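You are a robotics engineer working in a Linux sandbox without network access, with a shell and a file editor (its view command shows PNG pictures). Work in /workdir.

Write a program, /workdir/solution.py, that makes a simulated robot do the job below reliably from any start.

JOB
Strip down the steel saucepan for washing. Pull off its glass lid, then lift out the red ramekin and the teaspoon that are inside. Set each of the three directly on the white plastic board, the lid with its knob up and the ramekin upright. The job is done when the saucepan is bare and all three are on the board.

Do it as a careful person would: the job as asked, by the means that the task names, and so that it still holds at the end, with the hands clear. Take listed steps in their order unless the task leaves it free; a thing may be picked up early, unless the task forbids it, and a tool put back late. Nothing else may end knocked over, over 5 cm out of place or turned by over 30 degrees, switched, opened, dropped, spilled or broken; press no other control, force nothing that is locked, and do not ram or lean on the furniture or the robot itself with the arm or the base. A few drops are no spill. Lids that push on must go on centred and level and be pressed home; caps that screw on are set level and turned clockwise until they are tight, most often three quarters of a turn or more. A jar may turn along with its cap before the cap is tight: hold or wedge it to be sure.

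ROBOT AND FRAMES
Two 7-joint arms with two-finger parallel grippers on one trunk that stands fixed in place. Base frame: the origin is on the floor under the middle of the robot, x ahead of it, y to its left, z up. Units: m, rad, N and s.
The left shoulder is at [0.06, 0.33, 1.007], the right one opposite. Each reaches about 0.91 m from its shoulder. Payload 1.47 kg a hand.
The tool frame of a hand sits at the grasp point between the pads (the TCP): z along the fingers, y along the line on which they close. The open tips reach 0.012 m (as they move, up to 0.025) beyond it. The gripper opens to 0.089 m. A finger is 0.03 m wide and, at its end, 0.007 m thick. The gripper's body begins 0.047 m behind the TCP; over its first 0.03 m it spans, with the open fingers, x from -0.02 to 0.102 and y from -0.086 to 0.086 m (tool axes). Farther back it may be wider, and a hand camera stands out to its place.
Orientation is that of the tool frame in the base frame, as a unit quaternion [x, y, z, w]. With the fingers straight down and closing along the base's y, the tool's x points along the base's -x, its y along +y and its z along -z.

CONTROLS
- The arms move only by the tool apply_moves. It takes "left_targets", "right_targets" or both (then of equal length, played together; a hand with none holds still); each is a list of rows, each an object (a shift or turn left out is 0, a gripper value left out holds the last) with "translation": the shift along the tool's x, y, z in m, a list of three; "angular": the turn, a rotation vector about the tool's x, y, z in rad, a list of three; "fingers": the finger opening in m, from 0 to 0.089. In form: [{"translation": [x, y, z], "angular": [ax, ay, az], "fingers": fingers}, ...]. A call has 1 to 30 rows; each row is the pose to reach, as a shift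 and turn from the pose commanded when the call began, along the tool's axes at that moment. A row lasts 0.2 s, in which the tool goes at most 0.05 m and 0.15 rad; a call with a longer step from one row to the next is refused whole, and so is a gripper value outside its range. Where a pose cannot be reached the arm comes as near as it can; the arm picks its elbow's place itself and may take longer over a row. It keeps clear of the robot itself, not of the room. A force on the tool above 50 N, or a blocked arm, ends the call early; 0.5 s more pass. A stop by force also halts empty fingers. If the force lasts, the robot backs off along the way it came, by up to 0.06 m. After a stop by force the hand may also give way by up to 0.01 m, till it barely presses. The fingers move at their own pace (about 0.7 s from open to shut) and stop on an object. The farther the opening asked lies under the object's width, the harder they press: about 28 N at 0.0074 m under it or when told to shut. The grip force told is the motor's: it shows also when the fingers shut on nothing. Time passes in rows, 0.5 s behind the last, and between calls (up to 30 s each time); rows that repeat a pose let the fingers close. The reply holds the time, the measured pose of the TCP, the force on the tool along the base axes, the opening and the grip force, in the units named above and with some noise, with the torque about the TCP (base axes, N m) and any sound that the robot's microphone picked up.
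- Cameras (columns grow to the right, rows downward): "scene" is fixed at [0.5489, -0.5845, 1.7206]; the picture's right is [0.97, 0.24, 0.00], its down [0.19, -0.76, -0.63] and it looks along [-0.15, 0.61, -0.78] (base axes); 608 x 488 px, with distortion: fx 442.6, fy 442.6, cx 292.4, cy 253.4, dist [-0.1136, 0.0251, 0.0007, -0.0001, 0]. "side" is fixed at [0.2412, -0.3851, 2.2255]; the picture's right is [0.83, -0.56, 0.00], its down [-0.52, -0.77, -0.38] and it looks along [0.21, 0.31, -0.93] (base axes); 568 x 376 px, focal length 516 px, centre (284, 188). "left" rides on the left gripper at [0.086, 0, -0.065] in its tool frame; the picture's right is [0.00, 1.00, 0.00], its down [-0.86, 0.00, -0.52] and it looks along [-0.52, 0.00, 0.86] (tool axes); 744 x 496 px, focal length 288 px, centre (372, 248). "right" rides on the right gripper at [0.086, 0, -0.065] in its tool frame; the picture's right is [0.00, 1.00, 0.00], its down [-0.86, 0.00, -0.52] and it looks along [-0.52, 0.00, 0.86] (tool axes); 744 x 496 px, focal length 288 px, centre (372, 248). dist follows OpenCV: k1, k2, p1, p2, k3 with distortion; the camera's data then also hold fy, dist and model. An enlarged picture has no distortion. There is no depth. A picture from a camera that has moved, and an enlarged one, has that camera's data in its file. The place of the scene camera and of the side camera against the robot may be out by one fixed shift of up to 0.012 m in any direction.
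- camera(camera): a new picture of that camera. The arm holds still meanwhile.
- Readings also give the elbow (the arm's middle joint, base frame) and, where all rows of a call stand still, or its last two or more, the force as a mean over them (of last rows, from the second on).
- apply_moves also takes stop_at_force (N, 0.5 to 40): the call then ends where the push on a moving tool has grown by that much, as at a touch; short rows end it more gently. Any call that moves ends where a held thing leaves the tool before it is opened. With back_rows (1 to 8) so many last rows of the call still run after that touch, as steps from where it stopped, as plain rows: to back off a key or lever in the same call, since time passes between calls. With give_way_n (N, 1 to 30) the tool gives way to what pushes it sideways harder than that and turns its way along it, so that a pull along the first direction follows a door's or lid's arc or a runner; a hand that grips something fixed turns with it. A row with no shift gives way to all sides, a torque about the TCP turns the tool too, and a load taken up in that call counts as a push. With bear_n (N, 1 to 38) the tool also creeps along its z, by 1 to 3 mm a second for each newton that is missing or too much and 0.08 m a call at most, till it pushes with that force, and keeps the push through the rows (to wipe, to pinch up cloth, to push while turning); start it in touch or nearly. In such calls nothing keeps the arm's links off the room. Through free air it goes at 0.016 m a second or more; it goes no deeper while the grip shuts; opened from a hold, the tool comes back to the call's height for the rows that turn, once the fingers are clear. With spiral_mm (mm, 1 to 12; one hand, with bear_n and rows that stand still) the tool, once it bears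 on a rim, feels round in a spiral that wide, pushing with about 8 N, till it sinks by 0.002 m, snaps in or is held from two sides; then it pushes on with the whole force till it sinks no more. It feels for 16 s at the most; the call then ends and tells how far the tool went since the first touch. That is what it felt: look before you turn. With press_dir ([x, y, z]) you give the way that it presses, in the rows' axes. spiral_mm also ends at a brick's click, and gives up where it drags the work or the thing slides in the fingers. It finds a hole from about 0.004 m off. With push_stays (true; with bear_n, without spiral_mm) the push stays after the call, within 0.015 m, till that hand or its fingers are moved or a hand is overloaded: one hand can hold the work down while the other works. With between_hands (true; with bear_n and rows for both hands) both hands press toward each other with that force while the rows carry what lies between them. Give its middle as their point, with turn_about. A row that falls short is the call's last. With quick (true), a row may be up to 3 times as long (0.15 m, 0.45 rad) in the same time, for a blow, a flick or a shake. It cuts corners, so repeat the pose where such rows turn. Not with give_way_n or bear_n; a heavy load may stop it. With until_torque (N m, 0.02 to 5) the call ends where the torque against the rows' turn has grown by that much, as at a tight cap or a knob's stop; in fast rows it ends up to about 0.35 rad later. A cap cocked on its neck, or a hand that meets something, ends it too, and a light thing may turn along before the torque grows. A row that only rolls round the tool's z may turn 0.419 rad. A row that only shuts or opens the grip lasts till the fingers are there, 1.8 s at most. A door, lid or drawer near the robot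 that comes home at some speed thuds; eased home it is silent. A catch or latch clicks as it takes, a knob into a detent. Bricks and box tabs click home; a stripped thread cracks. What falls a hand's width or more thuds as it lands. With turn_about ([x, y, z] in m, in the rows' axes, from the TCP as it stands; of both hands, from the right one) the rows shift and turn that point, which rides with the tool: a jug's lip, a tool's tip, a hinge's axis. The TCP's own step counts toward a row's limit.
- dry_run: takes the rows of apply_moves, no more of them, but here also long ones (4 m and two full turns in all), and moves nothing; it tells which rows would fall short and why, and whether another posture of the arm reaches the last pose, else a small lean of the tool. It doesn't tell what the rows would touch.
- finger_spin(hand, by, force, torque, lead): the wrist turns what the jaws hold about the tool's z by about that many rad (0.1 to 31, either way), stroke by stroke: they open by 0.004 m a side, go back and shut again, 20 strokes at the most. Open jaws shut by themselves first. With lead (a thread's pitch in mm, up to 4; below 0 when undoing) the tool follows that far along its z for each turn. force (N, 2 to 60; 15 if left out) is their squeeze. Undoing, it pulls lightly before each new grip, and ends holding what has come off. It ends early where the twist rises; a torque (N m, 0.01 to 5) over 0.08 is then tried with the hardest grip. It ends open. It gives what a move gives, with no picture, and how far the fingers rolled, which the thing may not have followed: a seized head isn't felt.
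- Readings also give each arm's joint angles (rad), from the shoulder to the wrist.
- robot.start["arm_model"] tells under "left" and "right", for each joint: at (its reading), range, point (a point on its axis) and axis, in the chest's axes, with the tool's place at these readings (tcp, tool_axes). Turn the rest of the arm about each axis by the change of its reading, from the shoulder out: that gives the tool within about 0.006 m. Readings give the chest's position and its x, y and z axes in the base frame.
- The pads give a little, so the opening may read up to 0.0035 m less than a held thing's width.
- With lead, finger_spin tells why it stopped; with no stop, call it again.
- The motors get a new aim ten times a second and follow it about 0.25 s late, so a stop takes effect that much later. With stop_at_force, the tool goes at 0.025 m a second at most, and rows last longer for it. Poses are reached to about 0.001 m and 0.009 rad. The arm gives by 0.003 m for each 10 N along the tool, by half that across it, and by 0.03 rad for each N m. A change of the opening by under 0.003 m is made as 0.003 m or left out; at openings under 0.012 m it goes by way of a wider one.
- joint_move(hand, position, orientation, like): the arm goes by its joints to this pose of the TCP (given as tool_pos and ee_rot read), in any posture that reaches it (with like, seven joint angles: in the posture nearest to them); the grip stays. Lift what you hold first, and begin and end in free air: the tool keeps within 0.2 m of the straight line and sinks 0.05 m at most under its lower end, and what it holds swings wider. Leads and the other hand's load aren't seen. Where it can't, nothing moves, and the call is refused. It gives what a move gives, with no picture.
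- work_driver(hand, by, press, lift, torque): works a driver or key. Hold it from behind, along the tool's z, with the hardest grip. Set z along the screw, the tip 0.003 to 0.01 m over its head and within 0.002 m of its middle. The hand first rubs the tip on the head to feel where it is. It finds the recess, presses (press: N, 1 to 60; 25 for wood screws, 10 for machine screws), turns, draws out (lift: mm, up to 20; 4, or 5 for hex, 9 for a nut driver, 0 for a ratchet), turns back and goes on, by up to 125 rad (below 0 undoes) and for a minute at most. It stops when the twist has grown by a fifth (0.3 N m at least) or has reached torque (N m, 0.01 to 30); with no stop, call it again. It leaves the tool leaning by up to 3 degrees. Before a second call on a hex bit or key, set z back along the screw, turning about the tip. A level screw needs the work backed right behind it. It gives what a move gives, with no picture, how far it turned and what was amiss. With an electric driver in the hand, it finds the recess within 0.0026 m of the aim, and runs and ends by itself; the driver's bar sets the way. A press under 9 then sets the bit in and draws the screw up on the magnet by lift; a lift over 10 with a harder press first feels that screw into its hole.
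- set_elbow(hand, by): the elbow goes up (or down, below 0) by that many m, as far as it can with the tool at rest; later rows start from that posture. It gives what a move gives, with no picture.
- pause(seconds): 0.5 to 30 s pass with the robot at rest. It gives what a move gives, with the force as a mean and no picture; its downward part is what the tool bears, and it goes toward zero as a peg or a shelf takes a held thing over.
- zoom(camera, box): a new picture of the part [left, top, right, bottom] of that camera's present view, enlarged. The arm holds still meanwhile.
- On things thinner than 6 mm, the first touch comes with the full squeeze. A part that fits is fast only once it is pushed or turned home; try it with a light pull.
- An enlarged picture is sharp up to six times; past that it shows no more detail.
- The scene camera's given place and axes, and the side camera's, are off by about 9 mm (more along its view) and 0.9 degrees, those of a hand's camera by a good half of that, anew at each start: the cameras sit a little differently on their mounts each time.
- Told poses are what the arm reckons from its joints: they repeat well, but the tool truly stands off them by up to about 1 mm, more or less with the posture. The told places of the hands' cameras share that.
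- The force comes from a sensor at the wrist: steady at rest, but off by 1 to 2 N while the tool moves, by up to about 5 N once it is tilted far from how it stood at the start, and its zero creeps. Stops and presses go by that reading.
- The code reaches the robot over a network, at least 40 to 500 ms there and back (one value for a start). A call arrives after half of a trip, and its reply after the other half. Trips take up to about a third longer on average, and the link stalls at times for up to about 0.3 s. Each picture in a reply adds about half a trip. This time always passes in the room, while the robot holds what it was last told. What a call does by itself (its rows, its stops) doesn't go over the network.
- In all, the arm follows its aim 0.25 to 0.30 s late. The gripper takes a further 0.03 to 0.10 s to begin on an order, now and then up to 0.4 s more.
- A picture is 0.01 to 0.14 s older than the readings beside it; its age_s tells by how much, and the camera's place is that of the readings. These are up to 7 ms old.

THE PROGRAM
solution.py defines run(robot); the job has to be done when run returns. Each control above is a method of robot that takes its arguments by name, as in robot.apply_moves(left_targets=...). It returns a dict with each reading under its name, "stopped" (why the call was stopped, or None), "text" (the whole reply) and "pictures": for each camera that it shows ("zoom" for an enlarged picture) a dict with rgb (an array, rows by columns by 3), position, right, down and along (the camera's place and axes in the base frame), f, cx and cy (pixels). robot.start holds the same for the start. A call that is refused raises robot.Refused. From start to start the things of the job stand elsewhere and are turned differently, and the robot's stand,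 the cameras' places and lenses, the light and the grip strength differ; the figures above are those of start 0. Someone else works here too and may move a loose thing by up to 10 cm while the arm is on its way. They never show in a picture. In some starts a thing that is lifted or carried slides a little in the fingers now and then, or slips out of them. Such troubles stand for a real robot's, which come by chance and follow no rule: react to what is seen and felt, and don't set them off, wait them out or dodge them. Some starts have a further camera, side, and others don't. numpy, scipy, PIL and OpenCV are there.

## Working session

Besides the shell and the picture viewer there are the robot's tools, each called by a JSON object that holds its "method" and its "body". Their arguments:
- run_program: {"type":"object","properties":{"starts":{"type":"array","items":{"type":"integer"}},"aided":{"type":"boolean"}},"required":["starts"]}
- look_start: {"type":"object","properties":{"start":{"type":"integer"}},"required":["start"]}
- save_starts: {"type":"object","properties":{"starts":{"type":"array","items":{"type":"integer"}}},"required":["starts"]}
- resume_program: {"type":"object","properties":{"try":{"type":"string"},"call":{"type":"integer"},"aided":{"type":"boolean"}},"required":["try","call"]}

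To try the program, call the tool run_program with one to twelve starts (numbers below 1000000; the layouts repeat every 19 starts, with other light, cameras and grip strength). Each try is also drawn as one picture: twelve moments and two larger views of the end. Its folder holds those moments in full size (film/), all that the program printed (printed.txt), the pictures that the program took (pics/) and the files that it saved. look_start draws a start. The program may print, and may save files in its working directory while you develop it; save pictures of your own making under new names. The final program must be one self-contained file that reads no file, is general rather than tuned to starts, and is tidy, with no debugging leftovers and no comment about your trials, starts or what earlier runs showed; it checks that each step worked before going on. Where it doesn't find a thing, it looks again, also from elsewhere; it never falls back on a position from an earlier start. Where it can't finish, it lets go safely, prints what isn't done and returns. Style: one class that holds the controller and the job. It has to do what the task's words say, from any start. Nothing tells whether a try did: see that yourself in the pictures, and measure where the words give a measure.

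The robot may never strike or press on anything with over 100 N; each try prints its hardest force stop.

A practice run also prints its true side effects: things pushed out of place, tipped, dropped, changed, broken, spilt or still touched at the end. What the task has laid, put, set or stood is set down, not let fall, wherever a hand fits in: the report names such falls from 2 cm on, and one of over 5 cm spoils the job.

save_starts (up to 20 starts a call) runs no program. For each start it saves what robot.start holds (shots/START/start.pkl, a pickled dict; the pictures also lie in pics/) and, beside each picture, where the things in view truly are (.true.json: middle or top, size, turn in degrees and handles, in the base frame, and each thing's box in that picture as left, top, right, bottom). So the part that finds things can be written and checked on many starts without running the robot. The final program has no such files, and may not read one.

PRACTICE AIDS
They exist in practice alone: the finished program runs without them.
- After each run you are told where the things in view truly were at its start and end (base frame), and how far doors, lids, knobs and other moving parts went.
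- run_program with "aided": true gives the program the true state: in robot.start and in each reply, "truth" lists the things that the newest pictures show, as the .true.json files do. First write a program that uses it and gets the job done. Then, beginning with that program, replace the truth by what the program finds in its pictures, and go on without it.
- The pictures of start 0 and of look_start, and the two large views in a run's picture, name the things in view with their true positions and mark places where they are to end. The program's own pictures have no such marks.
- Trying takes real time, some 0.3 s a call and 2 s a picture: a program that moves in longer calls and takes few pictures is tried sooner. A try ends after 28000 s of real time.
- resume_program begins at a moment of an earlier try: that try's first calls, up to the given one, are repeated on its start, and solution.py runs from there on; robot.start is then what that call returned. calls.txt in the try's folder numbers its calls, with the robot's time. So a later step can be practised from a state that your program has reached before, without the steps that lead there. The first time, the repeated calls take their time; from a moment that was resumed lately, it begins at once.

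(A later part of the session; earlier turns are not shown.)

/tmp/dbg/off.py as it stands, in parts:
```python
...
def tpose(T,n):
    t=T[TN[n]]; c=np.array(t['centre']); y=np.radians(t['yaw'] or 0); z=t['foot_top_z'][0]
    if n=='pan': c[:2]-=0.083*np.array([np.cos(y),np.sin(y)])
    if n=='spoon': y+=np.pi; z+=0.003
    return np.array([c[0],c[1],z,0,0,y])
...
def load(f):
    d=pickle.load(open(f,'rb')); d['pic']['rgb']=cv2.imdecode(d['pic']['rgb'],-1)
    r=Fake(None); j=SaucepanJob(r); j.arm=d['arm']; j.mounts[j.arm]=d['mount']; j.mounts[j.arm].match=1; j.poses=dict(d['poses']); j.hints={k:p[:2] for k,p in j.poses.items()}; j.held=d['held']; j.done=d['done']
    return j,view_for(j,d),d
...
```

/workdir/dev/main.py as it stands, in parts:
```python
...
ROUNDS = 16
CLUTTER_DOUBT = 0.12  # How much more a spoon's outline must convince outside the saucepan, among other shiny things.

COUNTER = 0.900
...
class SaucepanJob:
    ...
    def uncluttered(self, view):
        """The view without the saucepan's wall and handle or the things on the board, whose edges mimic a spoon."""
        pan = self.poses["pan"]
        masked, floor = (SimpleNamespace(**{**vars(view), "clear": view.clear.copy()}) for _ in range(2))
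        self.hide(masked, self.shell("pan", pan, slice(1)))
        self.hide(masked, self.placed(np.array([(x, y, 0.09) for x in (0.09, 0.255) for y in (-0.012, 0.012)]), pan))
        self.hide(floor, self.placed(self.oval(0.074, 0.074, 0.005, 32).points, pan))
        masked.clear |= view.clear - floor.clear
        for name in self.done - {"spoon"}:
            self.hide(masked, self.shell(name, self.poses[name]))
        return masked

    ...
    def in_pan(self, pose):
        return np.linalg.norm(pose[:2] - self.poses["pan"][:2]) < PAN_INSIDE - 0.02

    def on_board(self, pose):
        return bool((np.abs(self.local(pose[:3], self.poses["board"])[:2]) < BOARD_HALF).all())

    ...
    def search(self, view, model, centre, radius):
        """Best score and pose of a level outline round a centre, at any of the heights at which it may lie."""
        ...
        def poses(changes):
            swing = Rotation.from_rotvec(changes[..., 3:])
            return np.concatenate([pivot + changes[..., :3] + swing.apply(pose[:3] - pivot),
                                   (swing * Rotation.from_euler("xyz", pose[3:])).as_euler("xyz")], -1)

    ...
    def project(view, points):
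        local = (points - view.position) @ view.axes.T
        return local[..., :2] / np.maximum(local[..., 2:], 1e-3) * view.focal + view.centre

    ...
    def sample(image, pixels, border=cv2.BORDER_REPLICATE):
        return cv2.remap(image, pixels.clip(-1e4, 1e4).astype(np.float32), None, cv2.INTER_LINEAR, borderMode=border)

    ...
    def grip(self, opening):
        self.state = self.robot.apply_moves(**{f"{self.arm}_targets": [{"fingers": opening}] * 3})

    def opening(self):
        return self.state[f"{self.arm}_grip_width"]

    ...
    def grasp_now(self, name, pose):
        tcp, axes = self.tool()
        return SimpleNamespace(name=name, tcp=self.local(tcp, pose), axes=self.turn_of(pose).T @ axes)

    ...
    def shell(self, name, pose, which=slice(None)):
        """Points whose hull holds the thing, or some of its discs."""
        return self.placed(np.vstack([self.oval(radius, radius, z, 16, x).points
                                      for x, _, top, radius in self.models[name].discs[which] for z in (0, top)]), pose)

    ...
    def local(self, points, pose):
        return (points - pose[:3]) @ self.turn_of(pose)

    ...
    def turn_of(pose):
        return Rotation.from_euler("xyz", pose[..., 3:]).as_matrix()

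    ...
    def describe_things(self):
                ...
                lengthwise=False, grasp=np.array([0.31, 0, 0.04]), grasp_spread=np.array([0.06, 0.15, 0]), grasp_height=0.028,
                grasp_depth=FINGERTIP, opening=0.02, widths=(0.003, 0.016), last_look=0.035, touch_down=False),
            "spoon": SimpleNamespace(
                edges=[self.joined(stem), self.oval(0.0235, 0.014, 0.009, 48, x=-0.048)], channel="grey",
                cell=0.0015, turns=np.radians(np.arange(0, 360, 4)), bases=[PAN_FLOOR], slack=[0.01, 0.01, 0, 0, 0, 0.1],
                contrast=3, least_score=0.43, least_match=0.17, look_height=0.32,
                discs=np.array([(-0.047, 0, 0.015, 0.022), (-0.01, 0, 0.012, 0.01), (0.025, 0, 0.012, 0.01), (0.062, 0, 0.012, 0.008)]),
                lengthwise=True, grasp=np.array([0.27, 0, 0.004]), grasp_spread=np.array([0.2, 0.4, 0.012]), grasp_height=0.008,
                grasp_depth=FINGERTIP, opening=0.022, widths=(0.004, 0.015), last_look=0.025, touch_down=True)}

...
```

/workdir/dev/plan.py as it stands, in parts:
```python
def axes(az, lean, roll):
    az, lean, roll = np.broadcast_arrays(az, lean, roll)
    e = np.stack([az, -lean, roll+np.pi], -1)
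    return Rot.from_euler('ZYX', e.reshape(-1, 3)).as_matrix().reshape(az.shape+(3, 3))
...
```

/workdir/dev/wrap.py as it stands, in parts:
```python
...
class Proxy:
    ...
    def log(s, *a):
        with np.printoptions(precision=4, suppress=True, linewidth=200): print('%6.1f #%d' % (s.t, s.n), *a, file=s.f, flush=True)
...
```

View /tmp/s.png

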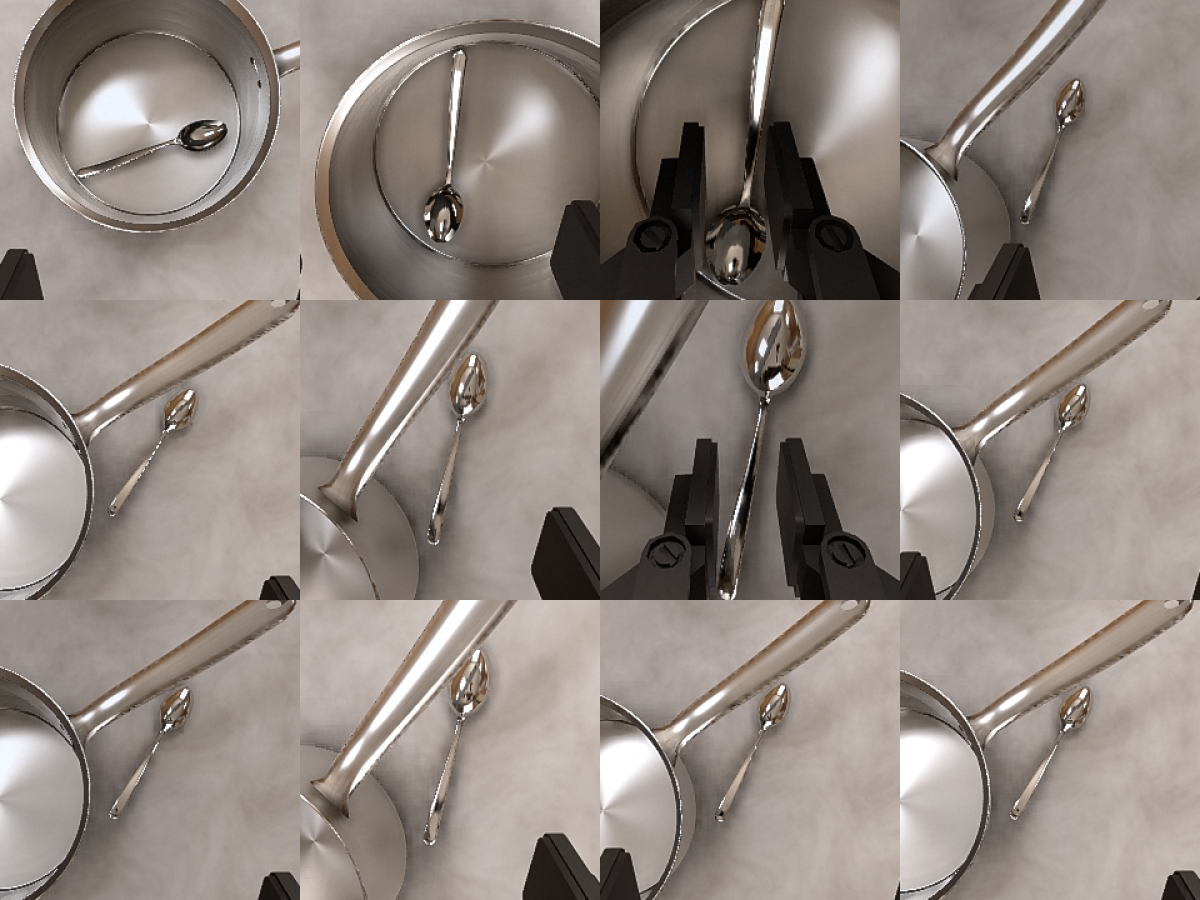

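```bash
cd /workdir; cat > /tmp/t23.py <<'E'
import glob,re,numpy as np
rows=[]
for f in sorted(sum((glob.glob(f'runs/{p}_*/log.txt') for p in ('012','013','014','015','021','022','023','024','025')),[])):
    L=open(f).read().split('\n'); g=None; err=''
    for i,l in enumerate(L):
        if ' grasp spoon' in l: g=l
        if 'approach_spoon_late' in l:
            err=L[i+1].split('err')[-1]
            ap=[x for x in L[i+1:i+14] if ' apply ' in x]
            k=next((k for k,x in enumerate(ap) if float(x.split(' w ')[1].split()[0])<0.016),None)
            if k is None or k+1>=len(ap): continue
            w=float(ap[k].split(' w ')[1].split()[0]); z=float(re.search(r', ([\d.]+)\] F',ap[k]).group(1)); F=re.search(r'F (\[.*?\])',ap[k]).group(1)
            w2=[float(x.split(' w ')[1].split()[0]) for x in ap[k+1:k+3]]
            att=re.findall(r'\[(.*?)\]',g)
            a=[float(x) for x in att[0].split()]; t=[float(x) for x in att[1].split()]
            rows.append((min(w2)<0.002,f[5:-8],a[1],a[2],t[0],z,w,w2,F))
for r in sorted(rows): 
    if r[0]: print(*r)
ok=np.array([r[2:7] for r in rows if not r[0]]); print(len(ok)); np.set_printoptions(precision=4,suppress=True)
ok[:,1]=abs(ok[:,1]); print(np.percentile(ok,[0,10,50,90,100],axis=0))
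print([ (r[1],r[6],r[7]) for r in rows if not r[0] and abs(r[7][-1]-r[6])>0.0004])
E
python3 /tmp/t23.py
```

```text
True 014_start4 17.0 14.0 0.0048 0.9368 0.0062 [0.0, 0.0] [-0.1, -0.6, 0.8]
True 015_start42 17.0 14.0 0.0048 0.9364 0.0068 [0.0, 0.0] [-0.8, -0.3, -0.5]
True 022_start3 16.0 15.0 0.0033 0.9356 0.0065 [0.0, 0.0] [0.1, -0.6, 0.1]
True 022_start3 18.0 17.0 0.003 0.937 0.0061 [0.0, 0.0] [1.9, -2.4, 2.1]
True 022_start4 18.0 19.0 0.0033 0.9371 0.0059 [0.0, 0.0] [0.2, 0.0, -0.3]
True 022_start7 14.0 2.0 0.0011 0.9343 0.0065 [0.0, 0.0] [0.0, 0.5, 1.3]
True 022_start7 15.0 0.0 -0.0024 0.9376 0.0061 [0.0, 0.0] [-0.2, -0.1, -0.4]
True 023_start8 16.0 18.0 0.0031 0.9371 0.0061 [0.0, 0.0] [-0.3, 0.1, 0.6]
True 024_start3 15.0 14.0 0.0036 0.9361 0.0065 [0.0, 0.0] [0.2, -0.7, 0.2]
True 025_start6 17.0 12.0 0.0039 0.9362 0.0064 [0.0064, 0.0] [2.2, -2.2, 0.5]
True 025_start6 17.0 14.0 0.0048 0.9363 0.0064 [0.0, 0.0] [0.8, -0.1, 0.4]
True 025_start9 15.0 14.0 0.0036 0.9347 0.0065 [0.0, 0.0] [-0.5, -0.1, 0.7]
True 025_start9 18.0 18.0 0.0037 0.9364 0.0065 [0.0, 0.0] [-0.3, -2.1, 1.2]
57
[[12.      0.     -0.0057  0.928   0.    ]
 [13.6     0.     -0.0001  0.9329  0.0061]
 [17.     14.      0.0048  0.9361  0.0064]
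 [18.     18.      0.0077  0.937   0.0069]
 [21.     21.      0.0116  0.94    0.0076]]
[('013_start15', 0.0076, [0.0032, 0.0032]), ('021_start59', 0.0063, [0.0063, 0.0056]), ('022_start1', 0.0, [0.022, 0.022]), ('022_start1', 0.0064, [0.0032, 0.0032]), ('022_start4', 0.0062, [0.0062, 0.0179]), ('022_start4', 0.0066, [0.0066, 0.0062]), ('022_start7', 0.0061, [0.0061, 0.0055]), ('023_start10', 0.0064, [0.006, 0.006]), ('025_start6', 0.0, [0.022, 0.022]), ('025_start6', 0.0028, [0.022, 0.022])]
```

```bash
cd /workdir; cat > /tmp/t24.py <<'E'
import glob,re,numpy as np,collections
D=collections.defaultdict(list)
for f in sorted(sum((glob.glob(f'runs/{p}_*/log.txt') for p in ('012','013','014','015','021','022','023','024','025')),[])):
    L=open(f).read().split('\n'); ev=[]
    for i,l in enumerate(L):
        m=re.search(r'hold (\w+) match (\S+) shift \[(.*?)\] tilt (\S+)',l)
        if m and m.group(1)!='spoon':
            s=[float(x) for x in m.group(3).split()]; t=float(m.group(4))
            if t>4.5 or abs(s[2])>3.5: ev.append('%s%s %s t%.0f'%(m.group(1)[:3],'*' if 'late' in L[i-1] else '',[int(x) for x in s],t))
        if 'held thing left' in l: ev.append('SLIP@%s'%l.split()[0])
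    if ev: D[int(f.split('start')[1].split('/')[0])].append(f[5:8]+' '+'; '.join(ev))
for k in sorted(D): print(k,' | '.join(D[k]))
E
python3 /tmp/t24.py
```

```text
0 022 ram [-2, 1, -1] t5 | 023 ram [-1, 3, -2] t8
1 022 ram [2, 3, -3] t9
2 014 ram [-2, 2, -4] t4 | 022 ram [4, 5, -7] t7 | 024 ram [-6, 5, -3] t10
3 022 lid [1, 1, -4] t3; SLIP@176.3; SLIP@211.2 | 024 ram [2, -2, -2] t8; SLIP@158.6
4 012 lid [2, 1, -9] t2 | 014 lid [-1, -1, -4] t2; SLIP@132.2 | 022 ram [-4, 0, -5] t8; SLIP@129.9
5 022 ram [-5, -8, -8] t15
6 022 ram [-4, -4, -7] t10 | 025 SLIP@127.5; SLIP@165.4
7 022 ram [0, 0, -3] t6; SLIP@142.2; SLIP@243.6
8 023 ram [-2, -1, -6] t6; SLIP@178.6 | 025 ram [3, 0, -4] t10
9 024 lid [-2, -2, -4] t4 | 025 ram [-1, 2, -5] t7; SLIP@162.4; SLIP@196.7
10 023 ram [1, 1, -3] t8
14 012 lid [2, 2, -5] t3 | 013 ram [-4, -4, -7] t10
16 012 lid [3, 0, -9] t3 | 014 lid [-4, -4, -6] t5; ram [-5, -4, -7] t11
39 015 ram [-5, -2, -6] t9
41 015 lid [0, 1, -10] t1
42 015 ram [-4, -3, -6] t9; SLIP@132.8
43 015 ram [-5, -1, -5] t8
44 015 ram [-5, -1, -6] t8
45 015 ram [-1, 1, -4] t4
47 015 lid [-1, 0, -6] t1; ram [0, 0, -2] t5
48 015 ram [1, -2, -3] t7
49 015 ram [-4, 0, -6] t8
50 021 ram [-1, 1, -1] t5
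52 021 lid [-1, 1, -7] t2; ram [0, 0, -5] t4
54 021 ram [-4, -1, -6] t9
55 021 SLIP@68.8; ram [-1, -10, -6] t14
56 021 ram [-1, 0, -2] t6
57 021 ram [-4, 0, -6] t8
58 021 lid [-1, -3, -6] t4; ram* [-1, -3, -1] t5
59 021 ram [-4, -2, -6] t9
60 021 ram [-3, -3, -6] t10
61 021 ram [-4, -1, -5] t8
```

```bash
cd /workdir; cat /tmp/t12.py; cat > /tmp/t25.py <<'E'
import sys; sys.path.insert(0,'/workdir/dev')
from off import *
import random
random.seed(1)
def masked(j,v,th):
    m=j.uncluttered(v)
    if th:
        b=cv2.GaussianBlur(v.rgb,(0,0),3); m.clear=m.clear*(b.min(2)+20>th*(b.max(2)+20)).astype(np.uint8)
    return m
TH=(0,0.55,0.65)
# true spoons outside the pan
print('true')
T=[]
for f in sorted(glob.glob('/workdir/runs/02[2-5]_*/*look_spoon.pkl')):
    d=pickle.load(open(f,'rb'))
    if 'teaspoon' not in d['fresh']: continue
    j,v,d=load(f); tp=tpose(d['truth'],'spoon')
    if j.in_pan(tp): continue
    c=(v.position+v.axes[2]*(COUNTER-v.position[2])/v.axes[2][2])[:2]
    if np.linalg.norm(c-tp[:2])>0.12: continue
    r=[j.search(masked(j,v,th),j.models['spoon'],tp[:2],0.03)[0] for th in TH]; T.append(r); print(f[14:],'%.2f %.2f %.2f'%tuple(r))
print('false')
F=[]
fs=[f for f in sorted(glob.glob('/workdir/runs/0[12][15]_*/*look_board.pkl')) if int(f.split('/')[-1][:2])<14]
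for f in random.sample(fs,36):
    j,v,d=load(f)
    if 'spoon' in j.poses: continue
    j.done={n for n in ('lid','ramekin') if n in j.poses and j.on_board(j.poses[n])}
    c=j.poses['board'][:2]+[0.15,0.03]
    r=[j.search(masked(j,v,th),j.models['spoon'],c,0.2) for th in TH]; F.append([x[0] for x in r])
    if r[0][0]>0.47: print(f[14:],*['%.2f %s'%(x[0],(x[1][:2]*100).round()) for x in r])
print(np.max(F,0)*100)
E
time python3 /tmp/t25.py
```

```text
import sys; sys.path.insert(0,'dev')
from off import *
np.set_printoptions(precision=2)
A=[];B=[];C=[]
for r in sorted(glob.glob('runs/015_*')+glob.glob('runs/021_*')):
    j,v,d=load(sorted(glob.glob(r+'/*look_spoon.pkl'))[0]); m=j.models['spoon']
    u=j.uncluttered(v); sc,q=j.search(u,m,j.poses['pan'][:2],0.06)
    # paint the spoon out
    mask=np.zeros(v.grey.shape,np.uint8); w=SimpleNamespace(**{**vars(v),'clear':np.ones_like(mask)})
    for k in range(3): j.hide(w,j.shell('spoon',q,slice(k,k+2)))
    u.grey=cv2.inpaint(v.grey.astype(np.uint8),1-w.clear,5,cv2.INPAINT_TELEA).astype(np.float32)
    s2,q2=j.search(u,m,j.poses['pan'][:2],0.06)
    s3,q3=j.search(u,m,j.poses['pan'][:2],0.16)
    f=[g for g in sorted(glob.glob(r+'/*look_board.pkl')) if g<sorted(glob.glob(r+'/*look_spoon.pkl'))[0]][-1]; j,v,d=load(f); j.done={'lid','ramekin'}; u=j.uncluttered(v); out=[]
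    for c in (j.poses['board'][:2],j.poses['board'][:2]+[0.25,0],j.poses['board'][:2]+[0.15,-0.25]):
        s4,q4=j.search(u,m,c,0.16); _,mt=j.fit(u,m,np.r_[q4[:2],j.surface_under(q4),q4[3:]],m.slack); out+=[s4,mt]
    A.append([sc,s2,s3,*out])
A=np.array(A); print('true, empty pan, around pan, board(s,m), beyond(s,m), beside(s,m)'); print(np.sort(A,0)[[0,1,2,12,-3,-2,-1]])
true
022_start5/19_look_spoon.pkl 0.56 0.56 0.56
022_start6/23_look_spoon.pkl 0.61 0.61 0.61
022_start7/27_look_spoon.pkl 0.53 0.53 0.53
022_start7/28_look_spoon.pkl 0.57 0.57 0.57
022_start7/32_look_spoon.pkl 0.54 0.54 0.54
022_start7/36_look_spoon.pkl 0.68 0.68 0.68
025_start6/23_look_spoon.pkl 0.60 0.60 0.60
025_start6/24_look_spoon.pkl 0.55 0.55 0.55
025_start6/28_look_spoon.pkl 0.54 0.54 0.54
025_start6/29_look_spoon.pkl 0.53 0.53 0.53
025_start6/32_look_spoon.pkl 0.59 0.59 0.59
025_start6/33_look_spoon.pkl 0.56 0.56 0.56
025_start6/37_look_spoon.pkl 0.47 0.47 0.47
025_start6/38_look_spoon.pkl 0.47 0.47 0.47
025_start6/39_look_spoon.pkl 0.52 0.52 0.52
025_start6/46_look_spoon.pkl 0.55 0.55 0.55
025_start6/47_look_spoon.pkl 0.46 0.46 0.46
025_start6/48_look_spoon.pkl 0.50 0.50 0.50
falseTraceback (most recent call last):
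  File "/tmp/t25.py", line 29, in <module>
    c=j.poses['board'][:2]+[0.15,0.03]
      ~~~~~~~^^^^^^^^^
KeyError: 'board'

real	0m21.461s
user	0m21.149s
sys	0m0.185s
```

```bash
cd /workdir; sed -i "s/if 'spoon' in j.poses: continue/if 'spoon' in j.poses or 'board' not in j.poses: continue/; s/^for f in sorted(glob.glob('\/workdir\/runs\/02\[2-5\]_\*\/\*look_spoon.pkl')):/for f in []:/; s/random.sample(fs,36)/fs/" /tmp/t25.py; time python3 /tmp/t25.py
```

```text
true
false
015_start38/08_look_board.pkl 0.51 [ 80. -13.] 0.42 [62. -5.] 0.42 [ 66. -24.]
015_start39/08_look_board.pkl 0.55 [ 76. -13.] 0.46 [58. -6.] 0.43 [58. -6.]
015_start40/08_look_board.pkl 0.51 [ 79. -15.] 0.45 [ 69. -39.] 0.46 [ 69. -39.]
015_start41/08_look_board.pkl 0.55 [ 80. -13.] 0.51 [61. -7.] 0.48 [61. -7.]
015_start42/08_look_board.pkl 0.51 [ 63. -49.] 0.51 [ 63. -49.] 0.51 [ 63. -49.]
015_start43/08_look_board.pkl 0.50 [ 76. -13.] 0.43 [ 62. -29.] 0.43 [ 62. -29.]
015_start44/08_look_board.pkl 0.54 [ 76. -18.] 0.45 [ 57. -17.] 0.45 [ 57. -17.]
015_start45/08_look_board.pkl 0.49 [ 81. -13.] 0.47 [59. -4.] 0.42 [59. -4.]
015_start46/08_look_board.pkl 0.52 [ 86. -13.] 0.46 [67. -3.] 0.43 [67. -3.]
015_start47/08_look_board.pkl 0.55 [81. -8.] 0.51 [62. -1.] 0.47 [62. -1.]
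015_start48/08_look_board.pkl 0.55 [76. -8.] 0.43 [47. -4.] 0.43 [47. -4.]
015_start49/08_look_board.pkl 0.48 [62. -5.] 0.48 [62. -5.] 0.47 [62. -5.]
021_start50/08_look_board.pkl 0.47 [ 76. -13.] 0.39 [38. -7.] 0.39 [38. -7.]
021_start51/08_look_board.pkl 0.47 [54. -9.] 0.47 [54. -9.] 0.47 [54. -9.]
021_start54/08_look_board.pkl 0.50 [ 74. -20.] 0.43 [37. -3.] 0.43 [37. -3.]
021_start55/08_look_board.pkl 0.50 [ 81. -13.] 0.43 [ 63. -11.] 0.42 [ 63. -11.]
021_start55/12_look_board.pkl 0.48 [ 81. -13.] 0.44 [ 63. -11.] 0.40 [ 63. -11.]
021_start56/08_look_board.pkl 0.54 [ 75. -13.] 0.47 [57. -7.] 0.44 [49. -8.]
021_start57/08_look_board.pkl 0.48 [ 81. -22.] 0.42 [62. -6.] 0.42 [ 59. -31.]
021_start58/08_look_board.pkl 0.53 [ 75. -13.] 0.48 [58. -6.] 0.45 [58. -6.]
021_start59/08_look_board.pkl 0.50 [ 79. -15.] 0.40 [ 60. -35.] 0.40 [ 60. -35.]
021_start60/08_look_board.pkl 0.49 [62. -6.] 0.48 [62. -6.] 0.44 [62. -7.]
021_start61/08_look_board.pkl 0.51 [ 63. -49.] 0.51 [ 63. -49.] 0.51 [ 63. -49.]
025_start8/06_look_board.pkl 0.47 [ 86. -14.] 0.44 [67. -3.] 0.39 [67. -3.]
025_start9/08_look_board.pkl 0.52 [81. -8.] 0.48 [62. -1.] 0.45 [62. -2.]
025_start9/12_look_board.pkl 0.54 [81. -9.] 0.48 [62. -1.] 0.47 [62. -2.]
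[55.1 51.2 51.1]
real	2m11.975s
user	2m7.462s
sys	0m4.030s
```

```bash
cd /workdir; python3 - <<'E'
s=open('dev/main.py').read()
def rep(a,b):
    global s
    assert s.count(a)==1,a; s=s.replace(a,b)
rep('''        """The view without the saucepan's wall and handle or the things on the board, whose edges mimic a spoon."""
        pan = self.poses["pan"]
        masked, floor = (SimpleNamespace(**{**vars(view), "clear": view.clear.copy()}) for _ in range(2))
''','''        """The view without coloured things, the saucepan's wall and handle or what is set down: their edges mimic a spoon."""
        pan, colour = self.poses["pan"], cv2.GaussianBlur(view.rgb, (0, 0), 3) + 20
        masked, floor = (SimpleNamespace(**{**vars(view), "clear": view.clear.copy()}) for _ in range(2))
        masked.clear &= colour.min(2) > 0.62 * colour.max(2)
''')
rep('CLUTTER_DOUBT = 0.12','CLUTTER_DOUBT = 0.07')
rep('opening=0.022, widths=(0.004, 0.015)','opening=0.022, widths=(0.002, 0.015)')
open('dev/main.py','w').write(s)
E
cat > /tmp/t26.py <<'E'
import sys; sys.path.insert(0,'/workdir/dev')
from off import *
np.set_printoptions(precision=2)
A=[]
for r in sorted(glob.glob('/workdir/runs/015_*')+glob.glob('/workdir/runs/02[1-4]_*')):
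    if '023_start12' in r: continue
    j,v,d=load(sorted(glob.glob(r+'/*look_board.pkl'))[-1]); j.done={'lid','ramekin'}
    c=cv2.GaussianBlur(v.rgb,(0,0),3)+20; ratio=c.min(2)/c.max(2)
    px=j.project(v,j.shell('spoon',j.poses['spoon']))
    s,p=j.search(j.uncluttered(v),j.models['spoon'],j.poses['spoon'][:2],0.05)
    j2,v2,d=load(sorted(glob.glob(r+'/*look_spoon.pkl'))[0]); s2,p2=j2.search(j2.uncluttered(v2),j2.models['spoon'],j2.poses['pan'][:2],0.16)
    A.append([np.percentile(j.sample(ratio,px[None]),10),s,s2,j2.in_pan(p2)])
print(len(A)); print(np.sort(A,0)[[0,1,2,20,-1]])
E
python3 /tmp/t26.py; grep -n "widths\[0\]" dev/main.py
```

```text
40
[[0.75 0.61 0.48 1.  ]
 [0.77 0.62 0.49 1.  ]
 [0.79 0.63 0.49 1.  ]
 [0.83 0.69 0.58 1.  ]
 [0.9  0.84 0.64 1.  ]]
104:            if model.widths[0] < self.opening() < model.widths[1]:
180:        if self.opening() < self.models[name].widths[0]:
```

```bash
cd /workdir; python3 - <<'E'
s=open('dev/main.py').read()
def rep(a,b):
    global s
    assert s.count(a)==1,a; s=s.replace(a,b)
rep('''        if self.opening() < self.models[name].widths[0]:
            self.grip(0.0)
''','''        if self.opening() < self.held.width - 0.001:
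            self.grip(0.0)
''')
rep('''tcp=self.local(tcp, pose), axes=self.turn_of(pose).T @ axes)''','''tcp=self.local(tcp, pose), axes=self.turn_of(pose).T @ axes, width=self.opening())''')
open('dev/main.py','w').write(s)
E
cp dev/main.py solution.py; python3 -m pyflakes solution.py 2>&1 | head; awk 'length>135' solution.py | wc -l; sed -n 84,102p runs/024_start3/calls.txt | cut -c1-260
```

```text
python3.13: No module named pyflakes
5
84 135.4 s joint_move
85 135.5 s camera
86 141.5 s apply_moves
87 141.6 s camera
88 143.8 s apply_moves
89 145.0 s apply_moves
90 149.8 s apply_moves
91 149.9 s camera
92 150.8 s apply_moves
93 154.5 s apply_moves
94 155.8 s apply_moves
95 157.2 s apply_moves
96 158.6 s apply_moves
97 159.8 s apply_moves
98 161.1 s apply_moves
99 162.9 s apply_moves
100 165.9 s joint_move
101 167.7 s apply_moves
102 167.8 s camera
```

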